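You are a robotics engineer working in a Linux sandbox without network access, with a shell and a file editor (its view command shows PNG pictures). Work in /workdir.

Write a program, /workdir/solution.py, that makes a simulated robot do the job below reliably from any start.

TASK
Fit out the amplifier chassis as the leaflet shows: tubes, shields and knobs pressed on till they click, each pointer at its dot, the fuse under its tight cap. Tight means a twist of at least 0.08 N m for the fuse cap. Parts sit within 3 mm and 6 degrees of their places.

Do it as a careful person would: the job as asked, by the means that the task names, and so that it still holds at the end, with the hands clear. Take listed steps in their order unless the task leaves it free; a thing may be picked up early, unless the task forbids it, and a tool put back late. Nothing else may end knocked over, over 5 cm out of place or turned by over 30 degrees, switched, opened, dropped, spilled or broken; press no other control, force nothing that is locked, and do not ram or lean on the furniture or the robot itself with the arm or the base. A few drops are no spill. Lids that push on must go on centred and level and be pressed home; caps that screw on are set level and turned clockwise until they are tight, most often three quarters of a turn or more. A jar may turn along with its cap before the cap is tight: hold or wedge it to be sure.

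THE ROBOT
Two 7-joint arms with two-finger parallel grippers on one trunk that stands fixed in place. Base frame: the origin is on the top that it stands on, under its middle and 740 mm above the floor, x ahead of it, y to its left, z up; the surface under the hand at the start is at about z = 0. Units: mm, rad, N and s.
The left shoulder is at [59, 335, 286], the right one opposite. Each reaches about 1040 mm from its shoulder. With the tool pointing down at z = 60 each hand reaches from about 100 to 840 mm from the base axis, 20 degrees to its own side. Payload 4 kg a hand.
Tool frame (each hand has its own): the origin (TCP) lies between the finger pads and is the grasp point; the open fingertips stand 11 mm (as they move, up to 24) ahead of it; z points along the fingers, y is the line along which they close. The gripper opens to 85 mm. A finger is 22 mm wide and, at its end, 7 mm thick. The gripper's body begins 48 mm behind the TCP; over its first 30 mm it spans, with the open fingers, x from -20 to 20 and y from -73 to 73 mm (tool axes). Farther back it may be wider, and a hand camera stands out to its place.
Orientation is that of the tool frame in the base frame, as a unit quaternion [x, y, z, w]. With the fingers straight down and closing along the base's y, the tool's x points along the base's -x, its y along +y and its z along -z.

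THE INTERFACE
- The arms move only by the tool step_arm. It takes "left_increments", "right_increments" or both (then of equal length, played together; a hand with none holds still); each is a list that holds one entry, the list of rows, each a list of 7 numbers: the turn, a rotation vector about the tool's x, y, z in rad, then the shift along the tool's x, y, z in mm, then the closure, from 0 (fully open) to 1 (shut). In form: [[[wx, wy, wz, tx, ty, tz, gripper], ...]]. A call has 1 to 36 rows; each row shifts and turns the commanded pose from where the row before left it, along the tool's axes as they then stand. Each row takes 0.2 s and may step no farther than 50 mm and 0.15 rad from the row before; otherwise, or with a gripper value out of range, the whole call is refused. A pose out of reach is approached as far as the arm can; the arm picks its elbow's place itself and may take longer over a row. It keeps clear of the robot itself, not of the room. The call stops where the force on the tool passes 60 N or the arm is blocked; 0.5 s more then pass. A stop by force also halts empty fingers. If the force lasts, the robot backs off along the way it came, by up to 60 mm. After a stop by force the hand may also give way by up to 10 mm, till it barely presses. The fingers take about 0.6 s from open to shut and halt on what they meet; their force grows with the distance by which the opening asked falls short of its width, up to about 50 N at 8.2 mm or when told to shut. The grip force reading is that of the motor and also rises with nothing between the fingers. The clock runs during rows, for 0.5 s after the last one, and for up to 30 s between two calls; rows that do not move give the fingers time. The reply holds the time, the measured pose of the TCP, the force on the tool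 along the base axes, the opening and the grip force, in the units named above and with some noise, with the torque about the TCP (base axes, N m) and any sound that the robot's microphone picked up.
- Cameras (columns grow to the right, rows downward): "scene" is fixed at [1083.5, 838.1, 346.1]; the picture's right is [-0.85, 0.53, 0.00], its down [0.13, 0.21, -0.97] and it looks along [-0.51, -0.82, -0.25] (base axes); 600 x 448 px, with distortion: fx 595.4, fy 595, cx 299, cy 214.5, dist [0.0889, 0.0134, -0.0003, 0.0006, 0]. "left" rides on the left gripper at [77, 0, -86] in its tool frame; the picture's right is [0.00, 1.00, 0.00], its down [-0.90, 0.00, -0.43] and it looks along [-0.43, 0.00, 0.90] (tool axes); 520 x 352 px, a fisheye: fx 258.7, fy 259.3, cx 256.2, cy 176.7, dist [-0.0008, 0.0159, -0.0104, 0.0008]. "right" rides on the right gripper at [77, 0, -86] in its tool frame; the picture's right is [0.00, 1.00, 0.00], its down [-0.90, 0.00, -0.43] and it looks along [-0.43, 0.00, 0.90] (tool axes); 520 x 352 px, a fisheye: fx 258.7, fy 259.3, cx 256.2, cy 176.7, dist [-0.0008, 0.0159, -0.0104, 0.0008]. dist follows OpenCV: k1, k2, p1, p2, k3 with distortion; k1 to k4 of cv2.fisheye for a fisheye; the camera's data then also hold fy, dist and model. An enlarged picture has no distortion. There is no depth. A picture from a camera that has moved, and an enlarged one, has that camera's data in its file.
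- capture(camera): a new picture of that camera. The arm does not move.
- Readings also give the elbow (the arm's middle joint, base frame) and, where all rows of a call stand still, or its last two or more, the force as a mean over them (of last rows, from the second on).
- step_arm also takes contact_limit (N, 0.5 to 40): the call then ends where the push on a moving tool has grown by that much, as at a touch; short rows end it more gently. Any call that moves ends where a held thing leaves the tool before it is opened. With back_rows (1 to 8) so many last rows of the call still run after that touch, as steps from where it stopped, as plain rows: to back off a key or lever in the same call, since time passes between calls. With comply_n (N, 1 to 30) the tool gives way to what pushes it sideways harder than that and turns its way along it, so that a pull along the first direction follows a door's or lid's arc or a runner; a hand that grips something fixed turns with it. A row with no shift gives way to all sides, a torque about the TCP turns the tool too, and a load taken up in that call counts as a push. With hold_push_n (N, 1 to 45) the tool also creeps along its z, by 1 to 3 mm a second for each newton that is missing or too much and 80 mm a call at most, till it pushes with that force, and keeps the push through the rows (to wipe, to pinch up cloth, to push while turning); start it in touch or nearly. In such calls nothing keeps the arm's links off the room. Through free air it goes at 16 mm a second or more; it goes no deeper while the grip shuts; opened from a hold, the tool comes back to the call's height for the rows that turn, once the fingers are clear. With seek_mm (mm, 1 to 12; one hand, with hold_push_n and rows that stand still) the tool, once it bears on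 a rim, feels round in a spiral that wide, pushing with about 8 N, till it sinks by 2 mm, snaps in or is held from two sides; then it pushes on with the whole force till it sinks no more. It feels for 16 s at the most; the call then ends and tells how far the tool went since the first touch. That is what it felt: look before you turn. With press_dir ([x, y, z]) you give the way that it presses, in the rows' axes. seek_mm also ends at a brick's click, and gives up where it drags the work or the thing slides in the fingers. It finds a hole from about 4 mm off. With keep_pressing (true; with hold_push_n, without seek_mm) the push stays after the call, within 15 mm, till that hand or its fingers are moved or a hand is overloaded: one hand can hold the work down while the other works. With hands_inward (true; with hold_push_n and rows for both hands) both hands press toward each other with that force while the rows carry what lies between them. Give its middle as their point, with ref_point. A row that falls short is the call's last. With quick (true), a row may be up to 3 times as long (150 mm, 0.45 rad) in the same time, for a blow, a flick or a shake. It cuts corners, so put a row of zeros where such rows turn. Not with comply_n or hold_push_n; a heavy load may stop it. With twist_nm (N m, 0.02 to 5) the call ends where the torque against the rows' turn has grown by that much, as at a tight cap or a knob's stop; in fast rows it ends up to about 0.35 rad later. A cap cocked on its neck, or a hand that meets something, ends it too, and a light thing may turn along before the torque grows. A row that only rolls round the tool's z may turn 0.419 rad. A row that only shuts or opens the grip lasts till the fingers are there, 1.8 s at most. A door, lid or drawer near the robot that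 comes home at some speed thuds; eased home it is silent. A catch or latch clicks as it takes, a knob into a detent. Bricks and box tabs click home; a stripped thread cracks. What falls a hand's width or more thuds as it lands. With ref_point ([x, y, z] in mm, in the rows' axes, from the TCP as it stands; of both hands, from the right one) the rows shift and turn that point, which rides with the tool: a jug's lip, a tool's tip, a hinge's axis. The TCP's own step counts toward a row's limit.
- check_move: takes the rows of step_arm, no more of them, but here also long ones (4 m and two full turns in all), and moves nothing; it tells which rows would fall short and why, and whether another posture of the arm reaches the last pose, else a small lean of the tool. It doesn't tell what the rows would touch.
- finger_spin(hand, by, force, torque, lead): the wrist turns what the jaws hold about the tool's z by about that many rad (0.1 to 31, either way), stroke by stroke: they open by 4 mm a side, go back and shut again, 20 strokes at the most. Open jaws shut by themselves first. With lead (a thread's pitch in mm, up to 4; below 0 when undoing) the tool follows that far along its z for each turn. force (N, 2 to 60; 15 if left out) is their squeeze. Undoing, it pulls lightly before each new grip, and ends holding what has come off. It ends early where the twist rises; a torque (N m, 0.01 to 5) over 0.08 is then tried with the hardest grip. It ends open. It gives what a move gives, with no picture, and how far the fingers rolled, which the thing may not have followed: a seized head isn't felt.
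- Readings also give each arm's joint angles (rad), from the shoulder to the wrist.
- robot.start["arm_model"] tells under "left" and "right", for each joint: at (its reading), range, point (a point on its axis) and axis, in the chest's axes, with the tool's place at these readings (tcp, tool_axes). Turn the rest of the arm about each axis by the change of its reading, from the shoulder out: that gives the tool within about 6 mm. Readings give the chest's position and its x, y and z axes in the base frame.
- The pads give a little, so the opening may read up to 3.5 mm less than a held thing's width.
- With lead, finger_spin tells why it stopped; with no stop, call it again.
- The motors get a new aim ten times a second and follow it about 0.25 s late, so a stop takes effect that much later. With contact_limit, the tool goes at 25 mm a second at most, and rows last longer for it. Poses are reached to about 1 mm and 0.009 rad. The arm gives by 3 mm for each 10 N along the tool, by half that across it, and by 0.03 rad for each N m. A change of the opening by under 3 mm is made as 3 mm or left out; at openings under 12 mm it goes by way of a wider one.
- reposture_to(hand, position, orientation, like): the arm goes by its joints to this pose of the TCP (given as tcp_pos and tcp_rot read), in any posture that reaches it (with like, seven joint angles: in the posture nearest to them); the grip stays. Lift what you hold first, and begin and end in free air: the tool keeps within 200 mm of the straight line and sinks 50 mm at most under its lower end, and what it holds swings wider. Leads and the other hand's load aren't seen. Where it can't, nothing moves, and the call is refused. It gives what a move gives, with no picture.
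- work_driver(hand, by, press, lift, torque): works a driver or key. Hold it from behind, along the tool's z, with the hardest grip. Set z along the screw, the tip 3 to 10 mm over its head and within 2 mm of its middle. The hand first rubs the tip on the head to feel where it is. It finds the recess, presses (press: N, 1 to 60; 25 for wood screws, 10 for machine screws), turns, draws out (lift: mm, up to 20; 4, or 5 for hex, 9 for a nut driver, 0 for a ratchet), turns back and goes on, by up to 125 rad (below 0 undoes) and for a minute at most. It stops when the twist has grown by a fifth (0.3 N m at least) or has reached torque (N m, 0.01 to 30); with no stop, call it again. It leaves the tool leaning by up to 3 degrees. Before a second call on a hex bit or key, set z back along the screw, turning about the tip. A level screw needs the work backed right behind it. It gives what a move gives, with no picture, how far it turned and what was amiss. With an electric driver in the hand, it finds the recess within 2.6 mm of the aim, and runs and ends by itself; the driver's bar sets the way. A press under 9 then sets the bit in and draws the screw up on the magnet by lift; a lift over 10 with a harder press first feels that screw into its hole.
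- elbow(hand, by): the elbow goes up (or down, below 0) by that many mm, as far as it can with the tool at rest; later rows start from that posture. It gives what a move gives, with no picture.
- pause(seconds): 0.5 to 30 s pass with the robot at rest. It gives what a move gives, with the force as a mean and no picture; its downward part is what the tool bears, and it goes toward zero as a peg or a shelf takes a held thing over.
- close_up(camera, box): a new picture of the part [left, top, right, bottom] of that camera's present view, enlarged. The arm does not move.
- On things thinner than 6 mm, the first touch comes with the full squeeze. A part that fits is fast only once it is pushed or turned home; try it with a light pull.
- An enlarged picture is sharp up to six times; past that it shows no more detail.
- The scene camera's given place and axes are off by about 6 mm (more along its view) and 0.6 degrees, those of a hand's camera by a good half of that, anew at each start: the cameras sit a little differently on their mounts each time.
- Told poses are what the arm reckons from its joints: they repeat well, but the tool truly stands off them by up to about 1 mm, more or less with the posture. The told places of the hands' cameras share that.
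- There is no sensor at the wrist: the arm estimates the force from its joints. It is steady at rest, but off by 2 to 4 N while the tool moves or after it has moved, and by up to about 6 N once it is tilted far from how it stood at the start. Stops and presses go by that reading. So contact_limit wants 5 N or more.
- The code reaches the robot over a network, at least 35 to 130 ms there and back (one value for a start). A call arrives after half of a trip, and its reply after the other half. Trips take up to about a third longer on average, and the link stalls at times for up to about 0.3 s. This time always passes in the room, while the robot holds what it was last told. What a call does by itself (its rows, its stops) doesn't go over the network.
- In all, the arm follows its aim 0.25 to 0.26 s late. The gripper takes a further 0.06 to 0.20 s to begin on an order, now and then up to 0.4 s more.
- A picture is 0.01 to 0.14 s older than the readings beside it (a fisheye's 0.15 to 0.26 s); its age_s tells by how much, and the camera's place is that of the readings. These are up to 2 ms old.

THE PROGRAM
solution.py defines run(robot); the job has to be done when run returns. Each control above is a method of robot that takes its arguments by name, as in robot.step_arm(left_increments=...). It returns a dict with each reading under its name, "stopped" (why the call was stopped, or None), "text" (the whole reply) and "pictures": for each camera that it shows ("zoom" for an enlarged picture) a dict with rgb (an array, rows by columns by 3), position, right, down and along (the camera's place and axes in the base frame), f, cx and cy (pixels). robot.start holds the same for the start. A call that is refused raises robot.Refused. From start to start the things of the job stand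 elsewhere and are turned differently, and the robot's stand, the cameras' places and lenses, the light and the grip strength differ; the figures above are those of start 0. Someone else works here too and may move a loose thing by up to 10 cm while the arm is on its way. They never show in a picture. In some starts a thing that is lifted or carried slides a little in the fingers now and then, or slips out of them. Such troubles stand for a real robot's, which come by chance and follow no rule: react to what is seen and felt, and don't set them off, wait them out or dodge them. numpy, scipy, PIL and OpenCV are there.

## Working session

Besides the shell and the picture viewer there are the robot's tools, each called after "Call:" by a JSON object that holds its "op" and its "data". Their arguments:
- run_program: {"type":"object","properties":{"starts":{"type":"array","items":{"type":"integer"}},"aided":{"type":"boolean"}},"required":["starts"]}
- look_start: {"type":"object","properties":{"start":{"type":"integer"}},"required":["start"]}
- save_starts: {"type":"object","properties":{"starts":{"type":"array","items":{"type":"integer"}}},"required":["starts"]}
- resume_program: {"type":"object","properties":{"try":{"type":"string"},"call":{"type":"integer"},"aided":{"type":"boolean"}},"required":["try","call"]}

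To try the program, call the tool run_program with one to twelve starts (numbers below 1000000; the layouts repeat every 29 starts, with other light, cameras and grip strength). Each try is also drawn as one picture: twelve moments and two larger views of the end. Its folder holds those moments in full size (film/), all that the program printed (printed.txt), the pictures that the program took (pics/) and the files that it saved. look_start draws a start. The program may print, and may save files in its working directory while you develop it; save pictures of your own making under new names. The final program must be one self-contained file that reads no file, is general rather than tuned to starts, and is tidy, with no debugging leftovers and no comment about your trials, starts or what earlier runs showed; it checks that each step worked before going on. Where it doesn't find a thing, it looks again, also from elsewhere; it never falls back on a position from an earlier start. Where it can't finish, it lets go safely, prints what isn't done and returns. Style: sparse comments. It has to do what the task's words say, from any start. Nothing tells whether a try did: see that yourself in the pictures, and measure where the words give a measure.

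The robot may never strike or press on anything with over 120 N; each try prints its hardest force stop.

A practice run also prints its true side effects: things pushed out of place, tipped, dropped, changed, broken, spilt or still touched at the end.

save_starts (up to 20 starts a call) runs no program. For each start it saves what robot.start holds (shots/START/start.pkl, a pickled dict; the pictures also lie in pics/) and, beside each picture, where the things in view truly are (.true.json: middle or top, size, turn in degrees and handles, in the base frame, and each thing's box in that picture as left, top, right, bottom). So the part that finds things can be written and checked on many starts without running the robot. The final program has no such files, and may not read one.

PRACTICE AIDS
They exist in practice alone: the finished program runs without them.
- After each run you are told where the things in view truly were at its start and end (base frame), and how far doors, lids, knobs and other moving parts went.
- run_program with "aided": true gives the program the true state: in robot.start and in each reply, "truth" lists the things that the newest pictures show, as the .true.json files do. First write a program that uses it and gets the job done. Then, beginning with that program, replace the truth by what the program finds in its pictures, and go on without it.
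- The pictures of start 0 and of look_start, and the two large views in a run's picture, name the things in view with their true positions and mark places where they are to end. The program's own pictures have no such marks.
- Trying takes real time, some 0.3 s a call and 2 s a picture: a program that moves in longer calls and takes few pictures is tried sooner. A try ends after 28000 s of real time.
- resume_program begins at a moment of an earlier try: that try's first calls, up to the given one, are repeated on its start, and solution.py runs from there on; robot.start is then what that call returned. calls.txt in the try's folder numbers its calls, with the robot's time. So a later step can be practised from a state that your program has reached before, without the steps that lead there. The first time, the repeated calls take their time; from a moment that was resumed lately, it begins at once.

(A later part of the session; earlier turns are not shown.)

```bash
cd /workdir && cat src/50_bench.py src/70_survey.py
```

```text
# ---------------------------------------------------------------- the bench and what stands on it

RACK_TOP = 20.
RACK_LARGE = [(-45, y) for y in (-58, 0, 58)]
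RACK_SMALL = [(20, y) for y in (-58, 0, 58)]
RACK_FUSE = [(62, 29)]
CLUTTER_HEIGHT = 85.
RACK_EDGES = edge_model(
    [(RACK_LARGE, 10.5, RACK_TOP, BRIGHTER), (RACK_SMALL, 7.2, RACK_TOP, BRIGHTER)],
    [(vec(80 * side, 0, RACK_TOP), (side, 0, 0), 80, (-1, -0.6, -0.2)) for side in (-1, 1)]
    + [(vec(0, 85 * side, RACK_TOP), (0, side, 0), 75, (-1, -0.6, -0.2)) for side in (-1, 1)])


def bench_colour(view, chassis):
    """The commonest colour round the chassis, in opponent colours."""
    points = chassis.apply(grid(np.arange(-130, 131, 6), np.arange(-450, 451, 6), [0]))
    colours = opponents(view.pick(view.image, points[view.shows(points, chassis_solids(chassis)[:5])]))
    alike = (np.abs(colours[::7, None] - colours) < [0.6, 0.025, 0.06]).all(-1)
    return np.median(colours[alike[alike.sum(1).argmax()]], 0)


def leaflet_solids(frame):
    """A leaflet's stand: the foot plate, the board that leans back along x, and its two struts."""
    board = frame @ Pose(vec(-94, 0, 0), turn('y', 30.))
    solids = [Box(frame, (-97, 97), (-210, 210), (0, 3)), Box(board, (-3, 3), (-210, 210), (0, 307))]
    strut = frame @ Pose(vec(92, 0, 0), turn('y', -15.))
    return solids + [Box(strut, (-70, 0), (y - 3, y + 3), (0, 225)) for y in (-140, 140)]


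def rack_solid(frame):
    return Box(frame, (-80, 80), (-85, 85), (0, RACK_TOP))


def leaflet_outline(margin):
    """Points along the rims of board and plate, that far outside them."""
    slope = vec(0.5, 0, 0.866)
    points = [vec(-94, y, 0) + (307 + margin) * slope for y in np.linspace(-200, 200, 16)]
    points += [vec(x + np.sign(x) * margin, y, 0) for x in (-97, 97) for y in np.linspace(-200, 200, 12)]
    for y in (-210 - margin, 210 + margin):
        points += [vec(-94, y, 0) + s * slope for s in np.linspace(20, 297, 10)]
        points += [vec(x, y, 0) for x in np.linspace(-80, 87, 6)]
    return np.array(points)


def fit_leaflet(views, frame):
    """Shifts a leaflet till there is paper just inside its outline and none outside; returns the contrast too."""
    for step, margin in ((20, 16), (12, 12), (8, 8), (4, 6), (2, 4), (1, 4), (0, 9)):
        frames = [frame @ placed(*move * [step, step, step / 4]) for move in grid(*[(0, -1, 1)] * 3)]
        inner, outer = (np.array([f.apply(outline) for f in frames]) for outline in map(leaflet_outline, (-margin, margin)))
        score, count = 0, 30
        for view in views:
            seen = view.shows(inner[0]) & view.shows(outer[0])
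            inside, outside = (view.pick(view.likeness['paper'], points) for points in (inner, outer))
            score, count = score + ((2 * inside - 1 - outside) * seen).sum(1), count + seen.sum()
        frame = frames[score.argmax()]
    return score.max() / count, frame


def draw_footprint(x, y):
    beyond = np.maximum(np.abs(x) - 97, np.abs(y) - 210)
    return np.where(beyond < 0, 1, -1) / (beyond < 24).sum(), beyond < 24


def draw_rack(x, y):
    beyond = np.maximum(np.abs(x) - 80, np.abs(y) - 85)
    return np.where(beyond < 0, 1, -2) / (beyond < 16).sum(), beyond < 16


def spot_rack(view, solids):
    """The rack's frame as this view shows it, and the share of its edges that agree."""
    sheet = Sheet((300, 960), view.eye.p[1] + vec(-330, 330), 3)
    points = sheet.points(RACK_TOP)
    wood = 0.9 * view.pick(view.likeness['wood'], points) * view.shows(points, solids)
    rough = best_match(wood, draw_rack, 140, sheet, range(0, 90, 4), cv2.TM_CCORR)[1]
    return max((fit_edges(view, rough @ placed(0, 0, yaw), RACK_EDGES, solids, (7, 4, 2.5, 1.2, 0.8))
                for yaw in range(0, 360, 90)), key=lambda fit: fit[1])


def convex(mask):
    hull = cv2.convexHull(np.argwhere(mask)[:, ::-1].astype(np.int32))
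    return cv2.fillConvexPoly(np.zeros(mask.shape, np.uint8), hull, 1) > 0


class Clutter(Box):
    """Whatever else stands on the bench, as columns over its footprint."""

    def __init__(self, sheet, mask):
        super().__init__(placed(0, 0), (-2000, 2000), (-2000, 2000), (0, CLUTTER_HEIGHT))
        self.sheet = sheet
        self.away = ndimage.distance_transform_edt(~mask) * sheet.pitch if mask.any() else np.full(mask.shape, 99.)

    def outside(self, local):
        return np.array([self.away[self.sheet.cell(local.T)] - 0.5, local[2] - self.half[2]])


class Bench:
    """What is known of the bench and of the things on it."""

    def __init__(self, chassis):
        self.chassis, self.rack, self.leaflets, self.clutter = chassis, None, [], []
        self.loose, self.fitted, self.fallen = [], [], set()
        self.sheet = Sheet((200, 1000), chassis.p[1] + vec(-760, 640), 4)
        self.top = self.stand = self.bare = self.foreign = None

    @property
    def fixtures(self):
        solids = chassis_solids(self.chassis)
        for frame in self.leaflets:
            plate, *boards = leaflet_solids(frame)
            solids += [plate] + [board.grown(4) for board in boards]
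        return solids + ([rack_solid(self.rack)] if self.rack else [])

    @property
    def screens(self):
        """What hides parts from view."""
        return [solid for solid in self.fixtures if solid.half.max() > 20 and solid.half[2] > 2] \
            + [Box(frame, (-60, 80), (-150, 150), (0, 12)) for frame in self.leaflets]

    @property
    def obstacles(self):
        """All but the parts; what stands between the robot and the leaflets may be tall and is hard to see."""
        return self.fixtures + self.clutter + [Box(placed(*frame.p[:2]), (-600, -100), (-260, 230), (0, 125)) for frame in self.leaflets]

    def solids(self, without=None):
        parts = [part for part in self.loose + self.fitted if part is not without]
        return self.obstacles + [solid for part in parts for solid in part.solids]

    def covered(self, solids, margin):
        points = self.sheet.points(2)
        return np.any([solid.distance(points) < margin for solid in solids], 0)

    def shares(self, views, name, solids=()):
        """How like the colour each view shows each cell of the bench, and whether it shows the cell."""
        points = self.sheet.points(0)
        seen = np.array([view.shows(points, solids) & (unit(view.eye.p - points)[..., 2] > 0.55) for view in views])
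        return seen * [view.pick(view.likeness[name], points) for view in views], seen

    def find_leaflets(self, views):
        bare = ndimage.binary_opening(self.shares(views, 'bench')[0].max(0) > 0.5)
        self.top = convex(ndimage.binary_opening(bare, iterations=5))
        paper, seen = self.shares(views, 'paper')
        evidence = np.where(bare, -1, paper.sum(0) / np.maximum(seen.sum(0), 1))
        evidence[self.covered(chassis_solids(self.chassis)[:1], 5) | ~self.top] = -0.5
        self.leaflets = []
        for _ in range(3):
            rough = best_match(evidence, draw_footprint, 270, self.sheet, range(0, 180, 6), cv2.TM_CCORR)[1]
            score, frame = max((fit_leaflet(views, rough @ placed(x, 0, yaw)) for yaw in (0, 180) for x in (-40, 0, 40)),
                               key=lambda fit: fit[0])
            if score > 0.27:
                self.leaflets.append(frame)
            evidence[self.covered(leaflet_solids(frame if score > 0.27 else rough)[:1], 10)] = -1
        if self.foreign is None:
            self.foreign = self.sheet.xy[..., 0] < min([frame.p[0] for frame in self.leaflets], default=350)

    def find_rack(self, views):
        self.rack = None
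        frame, share = max((spot_rack(view, self.screens) for view in views), key=lambda fit: fit[1])
        if share < 0.42:
            raise Trouble('the rack is not to be seen')
        self.rack = placed(*frame.p[:2], frame.yaw)
        wood, seen = self.shares(views, 'wood', self.screens)
        wood = (wood.sum(0) > 0.3 * seen.sum(0)) & ndimage.binary_erosion(self.top, iterations=5) & ~self.covered(self.fixtures, 8)
        patches, count = ndimage.label(ndimage.binary_closing(ndimage.binary_opening(wood), iterations=4))
        self.stand = np.zeros(wood.shape, bool)
        for patch in range(1, count + 1):
            if (patches == patch).sum() > 200:
                self.stand |= convex(patches == patch)

    def refit_rack(self, views):
        fits = [fit_edges(view, self.rack, RACK_EDGES, self.screens[:3]) for view in views]
        frames = [frame for frame, share in fits if share > 0.4]
        if frames:
            rack = placed(*np.mean([frame.p[:2] for frame in frames], 0), frames[0].yaw)
            for part in filter(self.in_rack, self.loose):
                part.pose = rack @ self.rack.inverse() @ part.pose
            self.rack = rack

    def with_chassis(self, frame):
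        """The fitted parts as they would stand with the chassis at this frame."""
        return [replace(part, pose=frame @ self.chassis.inverse() @ part.pose) for part in self.fitted]

    def move_chassis(self, frame):
        self.fitted, self.chassis = self.with_chassis(frame), frame

    def of_kind(self, kind):
        return [part for part in self.loose if part.kind is kind]

    def over_rack(self, point):
        return bool(rack_solid(self.rack).distance(vec(*point[:2], RACK_TOP / 2)) < 0)

    def in_rack(self, part):
        return self.over_rack(part.middle) and part.floor < RACK_TOP - 3 and not part.lying

    def find_clutter(self, views):
        bench, seen = self.shares(views, 'bench', self.screens)
        first, self.bare, self.clutter = self.bare is None, bench.sum(0) > 0.25 * seen.sum(0), []
        other = self.top & (seen.sum(0) > 1) & ~self.bare & ~self.covered(self.solids(), 6)
        self.clutter = [Clutter(self.sheet, ndimage.binary_opening(other, iterations=3) | self.stand)]
        if first:
            self.foreign &= ~ndimage.binary_erosion(self.bare, iterations=8)

    def free_places(self, part, tilt):
        """Poses on the bare bench, away from its rim, at which the part would touch nothing."""
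        inside = ndimage.binary_erosion(self.top, iterations=10) & (self.sheet.xy[..., 0] > 380) & ~self.foreign
        inside &= ndimage.binary_erosion(ndimage.binary_closing(self.bare, iterations=6), iterations=4)
        spots, yaws = self.sheet.xy[::6, ::6][inside[::6, ::6]], np.arange(0, 360, 20)
        places = resting(part.kind, np.c_[np.repeat(spots, len(yaws), 0), np.tile(yaws, len(spots))], tilt)
        axes = places.apply(np.linspace(0, part.kind.length, 4)[:, None] * UP)
        room = np.min([solid.distance(axes).min(1) for solid in self.solids(part)], 0) - part.kind.radius
        return places[(room > 12) & inside[self.sheet.cell(axes)].all(1)]

    def levels(self):
        """Where parts may be: the height of each level, its cells, and the kinds to look for there."""
        under_boards = [Box(frame, (-94, 45), (-210, 210), (0, 12)) for frame in self.leaflets]
        top = ndimage.binary_erosion(self.top, iterations=2) & ~ndimage.binary_dilation(self.stand) \
            & ~self.covered(self.screens + under_boards, 4)
        kinds = [kind for kind in (RECTIFIER, POWER, PREAMP, SHIELD, CAP, *KNOBS)
                 if sum(part.kind is kind for part in self.fitted) < kind.count]
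        yield 0., top, kinds
        if fallen := [kind for kind in kinds if kind in self.fallen]:
            yield RACK_TOP, self.covered([rack_solid(self.rack)], 0), fallen
            yield DECK, self.covered(chassis_solids(self.chassis)[:1], 0), fallen

    def candidates(self, views, sheet, floor, cells, kinds):
        """Whatever parts the views might show on a level, within the sheet."""
        points, screens = sheet.points(floor + 11), self.screens + [solid for part in self.fitted for solid in part.solids]
        seen = np.array([view.shows(points, screens) for view in views])
        fused = {name: np.where(seen, [view.pick(view.likeness[name], points) for view in views], 1).min(0) * seen.any(0)
                 for name in ('metal', 'black', 'brown', 'blue', 'red', 'cream')}
        pale = self.covered([leaflet_solids(frame)[0] for frame in self.leaflets] + screens[:1], 4)[self.sheet.cell(points)]
        fused['metal'] = np.where(pale, 2 * fused['black'] - 1, fused['metal']).clip(0) + fused['brown']
        found = []
        for kind in kinds:
            likely = cv2.GaussianBlur(fused[kind.colour], (0, 0), 1) > 0.3
            seeds = sheet.xy[likely & cells[self.sheet.cell(points)]]
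            for tilt in ((0,) if kind.short else (0, 90)) * bool(len(seeds)):
                for spot in spot_parts(views, kind, tilt, seeds, floor):
                    showing = [view for view in views if view.shows(vec(*spot[:2], floor + 15)[None], screens)[0]]
                    found += [fit_part(showing, kind, spot + [0, 0, flip], tilt, screens, floor=floor)
                              for flip in (0, 180)[:(1 + (tilt == 90)) * bool(showing)]]
        solids = chassis_solids(self.chassis) + [rack_solid(self.rack)] + screens[len(self.screens):]
        return [part for part in found if part.score > 0.27 and cells[self.sheet.cell(part.middle)]
                and min(solid.distance(part.balls[0]).min() for solid in solids) > 0.35 * part.kind.radius]

    def racked(self, views):
        """The parts that the views might show in the holes of the rack."""
        found = []
        for kind, holes, floor in ((None, RACK_LARGE, 10), (PREAMP, RACK_SMALL, 13), (FUSE, RACK_FUSE, 6)):
            for hole in holes:
                pose = self.rack @ placed(*hole, 0, floor)
                part = Part(kind or octal_kind(views, pose, self.screens), pose)
                (score,), (area,) = agreement(views, part.kind, pose[None], 2.5, self.screens)
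                found.append(replace(part, score=score + 0.1, area=area))
        return found

    def identify(self, views, blob):
        """A short part as its stripe shows it and, where one may have fallen over, its outline; None if it is no such part."""
        kind, (contrast, angle) = blob.kind, pointer(views, blob)
        upright = (contrast > 0.15) == (kind in KNOBS)
        if not any(other.short and other.colour == kind.colour for other in self.fallen):
            return replace(blob, pose=placed(*blob.pose.p[:2], angle, blob.floor)) if upright else None
        views = [view for view in views if view.shows(blob.middle[None], self.screens)[0]]
        tilts = ([0] * int(upright) + [90, 180] * (kind in self.fallen)) * bool(views)
        fits = [traced(views, kind, blob.middle, tilt, blob.floor) for tilt in tilts]
        return max((fit for fit in fits if fit.score > 0.4), key=lambda fit: fit.score, default=None)

    def take_stock(self, views, sheet, within=lambda part: True):
        """Puts the parts that best explain the views in place of those believed to be there."""
        kept, found = [part for part in self.loose if not within(part)], []
        for part in [part for level in self.levels() for part in self.candidates(views, sheet, *level)] + self.racked(views):
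            least = 0.33 if not self.foreign[self.sheet.cell(part.middle)] else 0.5 if part.kind in (SHIELD, *KNOBS) else 1
            part = self.identify(views, part) if part.kind.short else part
            if part and part.score > least:
                found.append(part)
        chosen = []
        for part in sorted(found, key=lambda part: -part.evidence):
            if not any(part.overlaps(other) or other.overlaps(part) for other in chosen):
                chosen.append(part)
        chosen = [part for part in chosen if within(part)]
        self.loose = chosen + [part for part in kept if not any(part.overlaps(other) for other in chosen)]


# ---------------------------------------------------------------- looking round

SIGHT = unit(vec(0, -0.2, 1))


def unknown(height):
    return [Box(placed(0, 0), (250, 1200), (-1500, 1500), (0, height))]


UNKNOWN = unknown(285)


class Scout:
    """Moves the hands' cameras about and keeps the picture of the bench up to date."""

    def __init__(self, rig):
        self.rig, self.arms, self.busy = rig, rig.arms, set(rig.arms)
        self.bench, self.sweeps = None, 0

    def solids(self):
        return self.bench.solids() if self.bench and self.bench.clutter else UNKNOWN

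    def park(self, arm):
        arm.travel(arm.parking, self.solids())
        self.busy.discard(arm)

    def use(self, arm):
        for other in self.busy - {arm}:
            self.park(other)
        self.busy.add(arm)

    def vantage(self, arm, target, distance, earlier=(), roll=0., solids=None):
        """Takes the camera to a steep, free view of the target that differs from the earlier ones."""
        solids = solids or self.solids()
        azimuth, tilt, away = grid(range(-60, 61, 15), range(-20, 61, 8), distance * vec(1, 1.2, 1.45, 1.8)).T
        R = lean(arm.azimuth(target) + azimuth, tilt) @ turn('z', roll)
        sight = R @ arm.camera.R @ SIGHT
        eyes = target - away[:, None] * sight
        tools = Pose(eyes - R @ arm.camera.p, R)
        cost = 3 * away / distance + 8 * (1 + sight[:, 2]) + np.abs(azimuth) / 100 + arm.reluctance(tools)
        for view in earlier:
            cost += 4 * np.exp(-(norm(sight - unit(target - view.eye.p)) / 0.3) ** 2)
        live = np.flatnonzero((arm.outline(tools)[2] > 10) & (arm.room(tools, round(arm.gap), solids) > 15))
        if solids is not UNKNOWN:
            area, screens = target + grid((-30, 0, 30), (-30, 0, 30), [0]), self.bench.screens
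            cost[live] += [6 - 6 * in_sight(eye, area, screens).mean() for eye in eyes[live]]
        for index in live[np.argsort(cost[live])][:40]:
            q = arm.solve(tools[index])
            if q is not None and abs(q[4]) < 1.2 and (route := arm.route(tools[index], solids)):
                self.use(arm)
                return arm.travel(tools[index], solids, route=route)
        raise Trouble('no place to look from')

    def nearest_arm(self, point):
        return min(self.arms, key=lambda arm: norm(point - arm.shoulder))

    def tall_things(self, chassis):
        """What stands on the chassis and hides its print."""
        fitted = self.bench.with_chassis(chassis) if self.bench else []
        return chassis_solids(chassis)[1:5] + [solid for part in fitted for solid in part.solids]

    def find_chassis(self):
        left = self.rig.arms[0]
        for y in (260, 0, 520, -250):
            self.vantage(left, vec(700, y, 0), 470)
            wide = left.look()
            rough = spot_chassis(wide)[1]
            self.vantage(left, rough.p, 450)
            close = left.look(rough.p, 260)
            rough = spot_chassis(close)[1]
            frame, share = fit_edges(close, rough, CHASSIS_EDGES, self.tall_things(rough), (9, 6, 4, 2.5, 1.2))
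            if share > 0.5:
                return placed(*frame.p[:2], frame.yaw)
        raise Trouble('the chassis is not to be seen')

    def sweep(self):
        """Wide and enlarged views of the bench on both sides of the chassis, each time from other places."""
        wide, close, shift = [], [], 60 * toward(130. * self.sweeps) * bool(self.sweeps)
        self.sweeps += 1
        spots = [(0, 0, 0), (80, 320, 0), (-60, 280, 0), (-190, 370, 0), (-200, 120, 1), (-200, -200, 1),
                 (40, -230, 0), (-110, -260, 0), (20, -440, 0), (-120, -420, 0), (-200, -480, 1)]
        for x, y, overview in spots:
            target = vec(690 + x, self.bench.chassis.p[1] + y, 0) + shift
            arm = self.nearest_arm(target + [0, 60, 0])
            self.vantage(arm, target, 600 if overview else 450, solids=UNKNOWN)
            wide.append(arm.look())
            if arm.bench_colour is None:
                arm.bench_colour = bench_colour(wide[-1], self.bench.chassis)
            if y and not overview:
                close.append(arm.look(target, 270))
        return wide, close

    def calibrate(self, arm):
        views, chassis = [], self.bench.chassis
        solids = [solid.grown(10) for solid in self.bench.fixtures] + unknown(150 if self.bench.fitted else 100)
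        target = chassis.at(15, 0, DECK)
        target[1] += np.clip(arm.shoulder[1] - target[1], -50, 50)
        for distance, roll in ((380, 0), (230, 70), (230, 0), (230, -70), (330, -50), (200, 20)):
            self.vantage(arm, target, distance, roll=roll, solids=solids)
            views.append(arm.look(target, 170))
        return calibrate(arm, views, chassis, self.tall_things(chassis))

    def start(self):
        """Surveys the bench; True once that is done."""
        for arm in self.arms:
            arm.move(arm.aim + max(0, 390 - arm.aim.p[2]) * UP, 40)
        self.bench = bench = Bench(self.find_chassis())
        self.arms = [arm for arm in self.rig.arms if norm(bench.chassis.p - arm.shoulder) < 900] or self.rig.arms
        wide, close = self.sweep()
        bench.find_leaflets(wide)
        self.measure_chassis()
        self.study(wide, close)
        return True

    def measure_chassis(self):
        frames = [self.calibrate(arm) for arm in self.arms[::-1]]
        self.bench.move_chassis(placed(*np.mean([frame.p[:2] for frame in frames], 0), frames[0].yaw))

    def study(self, wide, close):
        bench = self.bench
        bench.find_leaflets(wide)
        bench.find_rack(close)
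        bench.take_stock(close, Sheet((320, 920), bench.chassis.p[1] + vec(-600, 560), 4))
        bench.find_clutter(wide + close)

    def search(self):
        self.study(*self.sweep())

    def examine(self, centre, radius, distance, count):
        """Takes stock round a point from several sides; returns the views."""
        arm, views, bench = self.nearest_arm(centre), [], self.bench
        for _ in range(count):
            self.vantage(arm, centre, distance, views)
            views.append(arm.look(centre, radius + 65))
        if bench.over_rack(centre):
            bench.refit_rack(views)
        sheet = Sheet(*(centre[:2, None] + (radius + 32) * vec(-1, 1)), 4)
        bench.take_stock(views, sheet, lambda part: norm((part.middle - centre)[:2]) < radius)
        return views

    def look_round(self, point):
        self.examine(vec(*point[:2], 15), 135, 330, 3)

    def inspect(self, part):
        """Looks closely at where the part is believed to be; returns the part of that kind found there, or None."""
        bench, views = self.bench, self.examine(part.middle, 40, 230, 2)
        near = [other for other in bench.of_kind(part.kind) if norm(other.middle - part.middle) < 42]
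        found = min(near, key=lambda other: norm(other.middle - part.middle), default=None)
        if found and not bench.in_rack(found):
            found.certainty = part.certainty * round(found.pose.z @ part.pose.z) * found.lying
            refine(views, found, bench.screens)
        return found
```

```bash
cd /workdir && cat src/60_plan.py src/80_job.py
```

```text
# ---------------------------------------------------------------- planning grasps

LIFT = 50.


@dataclass
class Holds:
    """Ways to hold a part: tool poses in its frame, their costs, and the openings before and after shutting."""
    tool: Pose
    cost: np.ndarray
    opening: float
    width: float

    def __getitem__(self, index):
        return replace(self, tool=self.tool[index], cost=self.cost[index])

    def ranked(self, extra):
        """The holds that are possible at these extra costs, cheapest first."""
        cost = self.cost + extra
        return replace(self, cost=cost)[np.argsort(cost)[:np.isfinite(cost).sum()]]

    def distinct(self):
        """The first of each set of holds that differ only by a turn about the part's axis."""
        keys = np.c_[self.tool.R[:, 2], self.tool.p[:, 2], norm(self.tool.p[:, :2])].round(1) + 0.
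        return self[np.sort(np.unique(keys, axis=0, return_index=True)[1])]


@dataclass
class Plan:
    """Which arm takes a part with which hold, and where to: its seat, or a handier place on the bench."""
    arm: Arm
    part: Part
    hold: Holds
    goal: Pose
    cost: float
    seats: bool


@cache
def side_holds(kind, lying, firm):
    """Holds across the part's axis; firm ones bear the push into a socket."""
    low, high, width = kind.waist
    tip, stations = fingertip(width), np.arange(-12, kind.length + 24, 2 if kind.length < 40 else 4 if firm else 6)
    if lying:
        side, roll, tilt, station, shy = (
            grid((0, 1), [0], range(30, 76, 5), stations, (0, 3, 6)) if firm else
            grid((0, 1), (0, -12, 12, -20, 20, -27, 27), range(45, 136, 15), stations, (0, 2, 4, 6, 8, 10))).T
        corner = tip * np.sin(np.radians(tilt)) + 11 * np.abs(np.cos(np.radians(tilt)))
        tool = Pose(station[:, None] * UP - (corner - kind.radius + 3.5 + shy)[:, None] * toward(roll),
                    lean(roll + 180 * side, tilt * (1 - 2 * side)))
        cost = np.abs(roll) / 6 + np.abs(tilt - (42 if firm else 90)) / 12
    else:
        azimuths = np.arange(22.5, 360, 45) if kind in KNOBS else np.arange(0, 360, 15)
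        azimuth, tilt, station = grid(azimuths, range(-50, 51, 10), stations).T
        tool, cost = Pose(station[:, None] * UP, lean(azimuth, tilt)), np.abs(tilt) / 12
    heights = np.arange(0.5, kind.length)
    x, _, z = np.moveaxis(tool.inverse().apply(heights[:, None] * UP), -1, 0)
    on_pad = (np.abs(x) < 10) & (z < tip - 1) & (z > tip - 36)
    contact = (on_pad & (heights > (low if firm else min(low, 10) * (kind not in KNOBS))) & (heights < high)).sum(1)
    good = (contact >= 7) & ~((np.abs(x) < 21) & (z < -19)).any(1) & ~(firm & on_pad & (heights < low)).any(1)
    middle = (on_pad * heights).sum(1) / np.maximum(on_pad.sum(1), 1)
    bite = tip - np.where(on_pad, z, tip).min(1)
    cost = cost + 60 / np.maximum(contact, 1) + 15 / np.maximum(bite, 1) + np.abs(middle - kind.length / 2) / (20 if firm else 8)
    return Holds(tool, cost, 2 * kind.radius + 8, width)[good]


@cache
def end_holds(kind):
    """Holds of a lying part by its two ends."""
    side, roll, pitch, skew, aside, shy = grid((-1, 1), range(-36, 37, 9), (0, -6, 6), (0, -7, 7), range(-6, 7, 2), (0, 3)).T
    R = lean(roll, 90 + pitch) @ turn('z', 90 * side + skew)
    depth = fingertip(kind.length) - kind.radius + 3.5 + shy
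    tool = Pose(kind.length / 2 * UP - depth[:, None] * R[..., 2] + aside[:, None] * R[..., 0], R)
    cost = 14 + np.abs(roll) / 15 + (np.abs(pitch) + np.abs(skew)) / 4 + np.abs(aside) / 3 + shy / 2
    return Holds(tool, cost, min(kind.length + 12, OPEN), kind.length)


def rise_over(kind):
    """How far over its seat a part is clear of what it goes onto."""
    return 68. if kind is SHIELD else 36.


def strain(arm, tools, holds, solids, rise=LIFT):
    """Cost of coming straight down to each tool pose and gripping there; infinite where that cannot be done."""
    shape, tools = tools.p.shape[:-1], Pose(tools.p.reshape(-1, 3), tools.R.reshape(-1, 3, 3))
    slack = np.minimum(arm.outline(tools)[2], arm.outline(tools + rise * UP)[2])
    outward = (tools.R[..., 0] * toward(arm.azimuth(tools.p))).sum(-1) + tools.R[:, 2, 0]
    room, live = np.full(len(slack), 12.), np.flatnonzero(slack > 2)
    for gap, height in ((holds.opening, 0), (holds.width, 0), *((holds.opening, rise / n) for n in (1, 2, 5))):
        for some in np.array_split(live, len(live) // 500 + 1):
            room[some] = np.minimum(room[some], arm.room(tools[some] + height * UP, gap, solids))
        live = live[room[live] > 0.5]
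    cost = np.full(len(slack), np.inf)
    cost[live] = 16 / room[live] + 60 / np.minimum(slack[live] + 8, 80) + 0.4 * (1 - outward[live].clip(None, 1)) ** 2
    return (cost + arm.reluctance(tools)).reshape(shape)


def solvable(arm, tool, rise=LIFT):
    low = arm.solve(tool)
    high = None if low is None else arm.solve(tool + rise * UP)
    return high is not None and np.abs(low - high).max() < 0.7


def pairings(arm, part, holds, goals, extra, solids, seats):
    """Plans for the holds and goals for which the arm has postures, cheapest first."""
    rise = rise_over(part.kind) if seats else LIFT
    costs = holds.cost[:, None] + extra + strain(arm, goals @ holds.tool[:, None], holds, solids, rise)
    can_pick, misses = cache(lambda i: solvable(arm, part.pose @ holds.tool[i])), 0
    for i, j in zip(*np.unravel_index(np.argsort(costs, None)[:np.isfinite(costs).sum()], costs.shape)):
        if can_pick(i):
            if solvable(arm, goals[j] @ holds.tool[i], rise):
                yield Plan(arm, part, holds[i], goals[j], costs[i, j], seats)
            elif (misses := misses + 1) > 40:
                return


def seatings(kind, lying, seat):
    """The poses in which a part may be seated; for a lying knob they only stand for getting it upright."""
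    yaws = np.arange(0, 1 if kind in KNOBS and not lying else 360, 10.)
    return seat @ Pose(np.zeros((len(yaws), 3)), turn('z', yaws))


def cheapest(plans):
    return min((plan for plan in plans if plan), key=lambda plan: plan.cost, default=None)


def plan_seating(arm, part, seat, solids):
    holds = side_holds(part.kind, part.lying, True)
    holds = holds.ranked(strain(arm, part.pose @ holds.tool, holds, solids))
    holds = holds if part.kind in KNOBS else holds.distinct()
    return next(pairings(arm, part, holds[:200], seatings(part.kind, part.lying, seat), 0, solids, True), None)


def pick_costs(arm, holds, places, solids):
    """What it would cost the arm to take a part from each of the places, with the best few of the holds."""
    holds = holds[np.sort(np.unique(holds.tool.R[:, 2].round(1) + 0., axis=0, return_index=True)[1])[:5]]
    return (holds.cost[:, None] + strain(arm, places @ holds.tool[:, None], holds, solids)).min(0, initial=np.inf)


def prospects(arm, kind, lying, places, seat, solids):
    """What it would cost the arm to seat a part from each of the places."""
    holds = side_holds(kind, lying, True)
    holds = holds if lying or kind in KNOBS else holds.distinct()
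    holds = holds.ranked(strain(arm, seatings(kind, lying, seat) @ holds.tool[:, None], holds, solids, rise_over(kind)).min(1))
    return pick_costs(arm, holds, places, solids)


def shifts(arms, part, places, tilt, later, solids):
    """For each arm, family of holds and spin about the part's axis: the best plans that take it to the places, and the spin."""
    kind, later = part.kind, later + norm(places.p - part.pose.p) / 400
    families = [side_holds(kind, part.tilt > 0, False)] + [end_holds(kind)] * (part.lying and 40 < kind.length < 78)
    spins = [placed(0, 0, yaw) for yaw in range(0, 360 if part.tilt == 180 else 1, 45)]
    for arm, holds, spin in itertools.product(arms, families, spins):
        centres, radii = hand_balls(holds.width)
        holds = holds[clearance((resting(kind, np.zeros((1, 3)), tilt) @ holds.tool).apply(centres), radii, []) > 0.5]
        holds = replace(holds, tool=spin @ holds.tool)
        holds = holds.ranked(strain(arm, part.pose @ holds.tool, holds, solids))
        holds = holds[np.sort(np.unique(holds.tool.R.round(1) + 0., axis=0, return_index=True)[1])[:12]]
        goals = places @ spin.inverse()
        usable = np.flatnonzero(np.isfinite(later) & (arm.outline(goals @ holds.tool[:, None])[2] > 2).any(0))
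        best = usable[np.argsort(later[usable])[:120]]
        yield itertools.islice(pairings(arm, part, holds, goals[best], later[best], solids, False), 8), spin


def plan_shift(arms, part, seat, bench):
    """Lays a part where it can be seated from, or else where an arm that could seat it can get at it.

    A short part that has fallen over gets a quarter turn on the way.
    """
    kind, solids = part.kind, bench.solids(part)
    tilt = max(part.tilt - 90, 0) if kind.short else part.tilt
    places = bench.free_places(part, tilt)
    places = places[::len(places.p) // 1500 + 1]
    seating = {arm: prospects(arm, kind, tilt == 90, places, seat, solids) for arm in arms}
    plan = cheapest(next((plan for plan in plans if any(plan_seating(arm, Part(kind, plan.goal @ spin), seat, solids) for arm in arms)), None)
                    for plans, spin in shifts(arms, part, places, tilt, np.min([*seating.values()], 0), solids))
    able = [arm for arm in arms if np.isfinite(seating[arm]).any()]
    if plan or not able:
        return plan
    later = 30 + np.min([pick_costs(arm, side_holds(kind, tilt == 90, False).ranked(0), places, solids) for arm in able], 0)
    return cheapest(next(plans, None) for plans, _ in shifts(arms, part, places, tilt, later, solids))


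def plan_push(arms, part, bench):
    """The arm, and the poses between which its shut fingers push a hemmed-in part to where it can be gripped."""
    kind, others, grips, options = part.kind, bench.solids(part), side_holds(part.kind, True, False), []
    quarter, tilt, height, shy = grid(range(0, 360, 90), range(-15, 46, 15), np.arange(8, 2 * kind.radius - 5, 4), (12, 18, 26)).T
    for angle, length in itertools.product(range(0, 360, 90), (20, 40, 60)):
        way, R = toward(part.spot[2] + angle), lean(part.spot[2] + quarter, tilt)
        moved = part.pose + length * way
        path = np.linspace(part.balls[0], part.balls[0] + length * way, 5)
        walls, loose = (min(solid.distance(path[1:]).min() for solid in solids) - kind.radius
                        for solids in (bench.obstacles, others))
        if walls < -4 or not bench.top[bench.sheet.cell(path + 30 * way)].all():
            continue
        later = min((grips.cost + strain(arm, moved @ grips.tool, grips, others)).min() for arm in arms)
        back = shy + (kind.radius if angle % 180 else kind.length / 2)
        tips = part.middle + (height - kind.radius)[:, None] * UP - back[:, None] * way
        starts, shut = Pose(tips - fingertip(0) * R[..., 2], R), Holds(None, None, 0., 0.)
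        ends = starts + (length + shy - 9)[:, None] * way
        for arm in arms:
            costs = min(later, 60) - min(loose, 0) + np.abs(tilt) / 12 + height / 4 \
                + strain(arm, starts, shut, others + part.solids) + strain(arm, ends, shut, bench.obstacles)
            options += [(costs[i], arm, starts[i], ends[i]) for i in np.argsort(costs)[:5] if np.isfinite(costs[i])]
    return next((option[1:] for option in sorted(options, key=lambda option: option[0])
                 if solvable(option[1], option[2]) and solvable(option[1], option[3])), None)


def plan_strokes(arms, cap, solids):
    """The arm, the hold at which a clockwise stroke begins, and the stroke's angle."""
    options, yaws = [], np.arange(0, -360, -15.)
    for arm in arms:
        holds = side_holds(CAP, False, True).distinct()
        tools = (cap.pose - 3 * UP) @ Pose(np.zeros((len(yaws), 3)), turn('z', yaws)) @ holds.tool[:, None]
        costs = np.tile(holds.cost[:, None] + strain(arm, tools, holds, solids), 2)
        for span in (2, 3, 4, 6):
            worst = np.lib.stride_tricks.sliding_window_view(costs, span + 1, 1).max(-1)[:, :len(yaws)] + 30 / span
            options += [(worst[i, j], span, arm, holds[i], yaws[j]) for i, j in np.argwhere(np.isfinite(worst))]
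    for _, span, arm, hold, yaw in sorted(options, key=lambda option: option[0])[:150]:
        hold = replace(hold, tool=placed(0, 0, yaw) @ hold.tool)
        ends = [arm.solve(cap.pose @ placed(0, 0, -angle) @ hold.tool) for angle in (0, 15 * span)]
        if all(end is not None for end in ends) and np.abs(ends[0] - ends[1]).max() < 2.2 and solvable(arm, cap.pose @ hold.tool):
            return arm, hold, 15 * span
    raise Trouble('no way to turn the fuse cap')


def centred(pose, kind, hold):
    """A part's pose in tool axes once the pads have squared it up between them."""
    planned, middle = hold.tool.inverse(), pose.at(0, 0, kind.length / 2) * [1, 0, 1]
    R = turn('y', np.degrees(Rotation.from_matrix(pose.R @ planned.R.T).as_rotvec()[1])) @ planned.R
    return Pose(middle - kind.length / 2 * R[:, 2], R)


# ---------------------------------------------------------------- the job

@dataclass
class Step:
    """A part, its place on the chassis, and the heights of its foot on the rim, surely past it, and seated."""
    kind: Kind
    place: tuple
    touch: float
    inside: float
    seated: float
    clicks: bool = True


STEPS = [Step(kind, place, 67.5, 61, 57) for kind, place in zip((RECTIFIER, POWER, POWER), OCTALS)] \
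    + [Step(PREAMP, place, 65.5, 61, 58) for place in NOVALS] + [Step(SHIELD, place, 65, 60.5, 57) for place in NOVALS] \
    + [Step(FUSE, HOLDER, 75, 68, 63, False), Step(CAP, HOLDER, 76, 0, 72, False)] \
    + [Step(kind, place, 70.5, 62, 58) for kind, place in zip((RED, BLACK, BLACK, CREAM), SHAFTS)]
THREAD = 950.


class Fitter(Scout):
    """Takes the parts and puts them in."""

    def __init__(self, rig):
        super().__init__(rig)
        self.held = self.in_hand = self.dropped = None
        self.chassis_moved, self.turned, self.attempts = False, 0., []

    def plan(self, part, seat, thorough):
        ready = not part.tilt or part.lying and part.kind not in KNOBS
        direct = cheapest(plan_seating(arm, part, seat, self.bench.solids(part)) for arm in self.arms if ready)
        if not thorough or self.bench.in_rack(part) or direct and direct.cost < 24:
            return direct
        shift = plan_shift(self.arms, part, seat, self.bench)
        return shift if shift and (not direct or shift.cost < direct.cost + 8) else direct

    def choose(self, step):
        """The plan for the handiest part of the kind that a close look confirms."""
        def effort(part):
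            plan, tried = self.plan(part, seat, False), sum(norm(part.middle - point) < 30 for point in self.attempts)
            return (plan.cost if plan else 40) + 100 * max(0.45 - part.score, 0) + 10 * tried + part.floor

        seat = self.bench.chassis @ placed(*step.place, 180, step.seated)
        for part in sorted(self.bench.of_kind(step.kind), key=effort):
            found = self.inspect(part)
            if not found and part.score > 0.45:
                self.look_round(part.middle)
                raise Trouble(f'a {step.kind.name} is not where it was')
            if plan := found and self.plan(found, seat, True):
                return plan
            if push := found and found.lying and found.score > 0.45 and plan_push(self.arms, found, self.bench):
                self.push(*push)
                self.look_round(found.middle)
                raise Trouble(f'the {step.kind.name} was hemmed in and has been pushed aside')
        self.search()
        raise Trouble(f'no {step.kind.name} could be taken')

    def push(self, arm, start, end):
        self.use(arm)
        arm.grip(0)
        arm.travel(start + LIFT * UP, self.solids())
        if arm.move(start, 5, contact_limit=9):
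            arm.move(end, 4, contact_limit=9)
            arm.move(arm.aim + 4 * unit(start.p - end.p))
        arm.rise(LIFT)

    def take(self, plan):
        arm, part, hold = plan.arm, plan.part, plan.hold
        grasp = part.pose @ hold.tool
        self.attempts.append(part.middle)
        self.use(arm)
        arm.grip(hold.opening)
        arm.travel(grasp + LIFT * UP, self.solids())
        self.confirm(arm, part)
        if not arm.move(grasp + 3 * UP, 10, contact_limit=12):
            arm.shunned.append(grasp)
            raise Trouble(f'the fingers met something over the {part.kind.name}')
        arm.settle(grasp)
        if not hold.width - 4.5 < arm.grip(0) < hold.opening - 5:
            raise Trouble(f'the fingers shut to {arm.gap:.1f} mm on the {part.kind.name}')
        self.bench.loose.remove(part)
        self.in_hand = centred(arm.pose.inverse() @ part.pose, part.kind, hold)
        if not arm.rise(LIFT):
            raise Trouble(f'what was taken for a {part.kind.name} does not come up')
        self.held = plan
        self.check_grip()

    def confirm(self, arm, part):
        """Makes sure that the part under the hand has not been moved."""
        view, screens = arm.look(part.middle, 70), self.bench.screens
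        if view.shows(part.balls[0], screens).mean() > 0.6:
            if agreement([view], part.kind, part.pose[None], 3, screens)[0][0] < 0.35 * part.score:
                raise Trouble(f'the {part.kind.name} has been moved')

    def gripping(self):
        return self.held.arm.gap > self.held.hold.width - 4.5

    def check_grip(self):
        if not self.gripping():
            raise Trouble(f'the {self.held.part.kind.name} slipped out')

    def load(self):
        """The held part where it is believed to be."""
        return replace(self.held.part, pose=self.held.arm.pose @ self.in_hand)

    def carry(self, goal, height):
        """Brings the held part that high over the goal."""
        arm = self.held.arm
        arm.travel(goal @ self.in_hand.inverse() + height * UP, self.solids(), Part(self.held.part.kind, self.in_hand).balls)
        self.check_grip()

    def let_go(self, pose, parts):
        plan, self.held = self.held, None
        plan.arm.move(Pose(plan.arm.pose.p, plan.arm.aim.R), still=1)
        plan.arm.grip(plan.hold.opening)
        parts.append(part := replace(plan.part, pose=pose, score=1., certainty=plan.part.certainty or 0.1))
        plan.arm.rise(max(2 * part.middle[2] - part.floor + 45 - plan.arm.pose.p[2], LIFT))

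    def lay_down(self, goal):
        arm, part = self.held.arm, replace(self.held.part, pose=goal)
        self.carry(goal, LIFT)
        if self.bench.in_rack(part):
            self.enter(goal, RACK_TOP, RACK_TOP - 3)
        else:
            arm.move(goal @ self.in_hand.inverse() + 10 * UP, 12)
            arm.move(arm.aim - 13 * UP, 2.5, still=1, contact_limit=7)
        self.check_grip()
        self.let_go(goal, self.bench.loose)

    def enter(self, goal, touch, inside):
        """Gets the foot of the held part past a rim at the height touch; above the height inside it feels for the hole."""
        arm = self.held.arm
        for width in (5, 7, 10):
            if arm.move(goal @ self.in_hand.inverse() + (touch - goal.p[2] + 5) * UP, 10, contact_limit=10):
                arm.settle(arm.aim)
                arm.move(arm.aim - (self.load().pose.p[2] - goal.p[2] + 3) * UP, 2.5, still=1, contact_limit=7)
            self.check_grip()
            if self.load().pose.p[2] < inside or arm.feel_for_hole(width):
                return True
        return False

    def check_chassis(self, view):
        """Makes sure that the chassis under the hand has not been moved."""
        chassis = self.bench.chassis
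        hiding = self.tall_things(chassis) + self.load().solids
        if view.shows(chassis.apply(CHASSIS_EDGES[0]) + UP, hiding).sum() > 80:
            frame, share = fit_edges(view, chassis, CHASSIS_EDGES, hiding)
            if share < 0.4 or norm(frame.p - chassis.p) > 3:
                self.chassis_moved = True
                raise Trouble('the chassis has been moved')

    def press_in(self, step):
        arm, seat, part = self.held.arm, self.held.goal, self.held.part
        self.carry(seat, rise_over(step.kind))
        view = arm.look(seat.p, 130)
        self.check_chassis(view)
        if step.kind in KNOBS:
            self.in_hand = self.in_hand @ placed(0, 0, pointer_turn([view], self.load()))
        heard = len(self.rig.sounds)
        for inside in (step.inside, 0):
            if not self.enter(seat, step.touch, inside):
                break
            if step.clicks and not self.rig.clicked(heard):
                arm.press(46)
            self.check_grip()
            if self.rig.clicked(heard) if step.clicks else self.load().pose.p[2] < step.seated + 7:
                return self.let_go(seat, self.bench.fitted)
        if arm.rise(rise_over(step.kind)):
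            part.certainty = -1
            raise Trouble(f'the {step.kind.name} would not go in')
        self.let_go(seat, self.bench.fitted)

    def tighten(self, cap):
        """Turns the cap clockwise about its axis, stroke by stroke, till several strokes running are stopped early."""
        arm, hold, sweep = plan_strokes(self.arms, cap, self.bench.solids(cap))
        self.use(arm)
        arm.grip(hold.opening)
        arm.travel(cap.pose @ hold.tool + LIFT * UP, self.solids())
        stalls, most = 0, self.turned + 2 * THREAD
        while stalls < (3 if self.turned > THREAD else 8):
            if self.turned > most:
                raise Trouble('the fuse cap does not get tight')
            axis = cap.pose - min(self.turned / 360, 3) * UP
            poses = [axis @ placed(0, 0, -angle) @ hold.tool for angle in np.linspace(0, sweep, int(sweep / 6) + 1)]
            if not arm.move(poses[0], 10, contact_limit=12):
                raise Trouble('the fingers met something over the fuse cap')
            arm.settle(poses[0])
            if abs(arm.grip(hold.width - 6) - hold.width) > 4:
                self.dropped, self.turned = self.bench.fitted.pop(), 0.
                raise Trouble('the fuse cap is not on its holder')
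            free = arm.follow(poses[1:], twist_nm=0.25 + 0.04 * stalls * (self.turned < THREAD))
            done = wrap(poses[0].yaw - arm.pose.yaw)
            self.turned, stalls = self.turned + done, 0 if free or done > 30 else stalls + 1
            arm.grip(hold.opening)
            arm.follow([pose for pose in poses if wrap(poses[0].yaw - pose.yaw) < done][:0:-1])
        arm.rise(LIFT)

    def free_hands(self):
        """Puts back what is held, or else lowers it onto whatever is under it, and gets the hands clear."""
        try:
            if self.held and self.gripping():
                self.lay_down(self.held.part.pose)
        except Trouble:
            if self.held and self.gripping():
                self.held.arm.move(self.held.arm.aim - self.load().floor * UP, 5, still=1, contact_limit=7)
        if self.held:
            self.dropped, self.held = self.load(), None
        for arm in self.busy:
            if arm.opening < max(arm.gap - 2, 1):
                arm.grip(float(np.clip(arm.gap + 10, 30, OPEN)))
            if arm.pose.p[2] < 150:
                arm.rise(LIFT)

    def recover(self):
        """Frees the hands after a mishap, and looks for what has been dropped or moved."""
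        self.free_hands()
        if self.chassis_moved:
            self.bench.move_chassis(self.find_chassis())
            self.measure_chassis()
            self.chassis_moved = False
        if lost := self.dropped:
            self.bench.fallen.add(lost.kind)
            known = len(self.bench.of_kind(lost.kind))
            self.look_round(lost.middle)
            self.dropped = None
            if len(self.bench.of_kind(lost.kind)) <= known:
                self.search()

    def persist(self, action, rounds):
        """Repeats the action, with a recovery after each mishap, till it returns True."""
        mishap = None
        for _ in range(rounds):
            try:
                if mishap:
                    self.recover()
                mishap = None
                if action():
                    return
            except Trouble as trouble:
                mishap = trouble
                print(f'Trying again: {trouble}.')
        raise Trouble(mishap or 'it takes too many tries')

    def advance(self, number):
        """Brings the step with this number one move further; True once it is done."""
        step, fitted = STEPS[number], self.bench.fitted
        if len(fitted) == number:
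            plan = self.choose(step)
            self.take(plan)
            if not plan.seats:
                return self.lay_down(plan.goal)
            self.press_in(step)
        if step.kind is CAP:
            self.tighten(fitted[-1])
        return True

    def withdraw(self):
        """Leaves the hands empty and away from the work."""
        for action in [self.free_hands] + [partial(self.park, arm) for arm in self.busy]:
            try:
                action()
            except Trouble as trouble:
                print(f'While withdrawing: {trouble}.')


def run(robot):
    fitter, done = Fitter(Rig(robot)), 0
    try:
        fitter.persist(fitter.start, 3)
        for done in range(len(STEPS)):
            fitter.persist(partial(fitter.advance, done), 14)
        print('All parts are fitted.')
    except Trouble as trouble:
        print(f'Stopped: {trouble}. Not done: {", ".join(step.kind.name for step in STEPS[done:])}.')
    fitter.withdraw()
```

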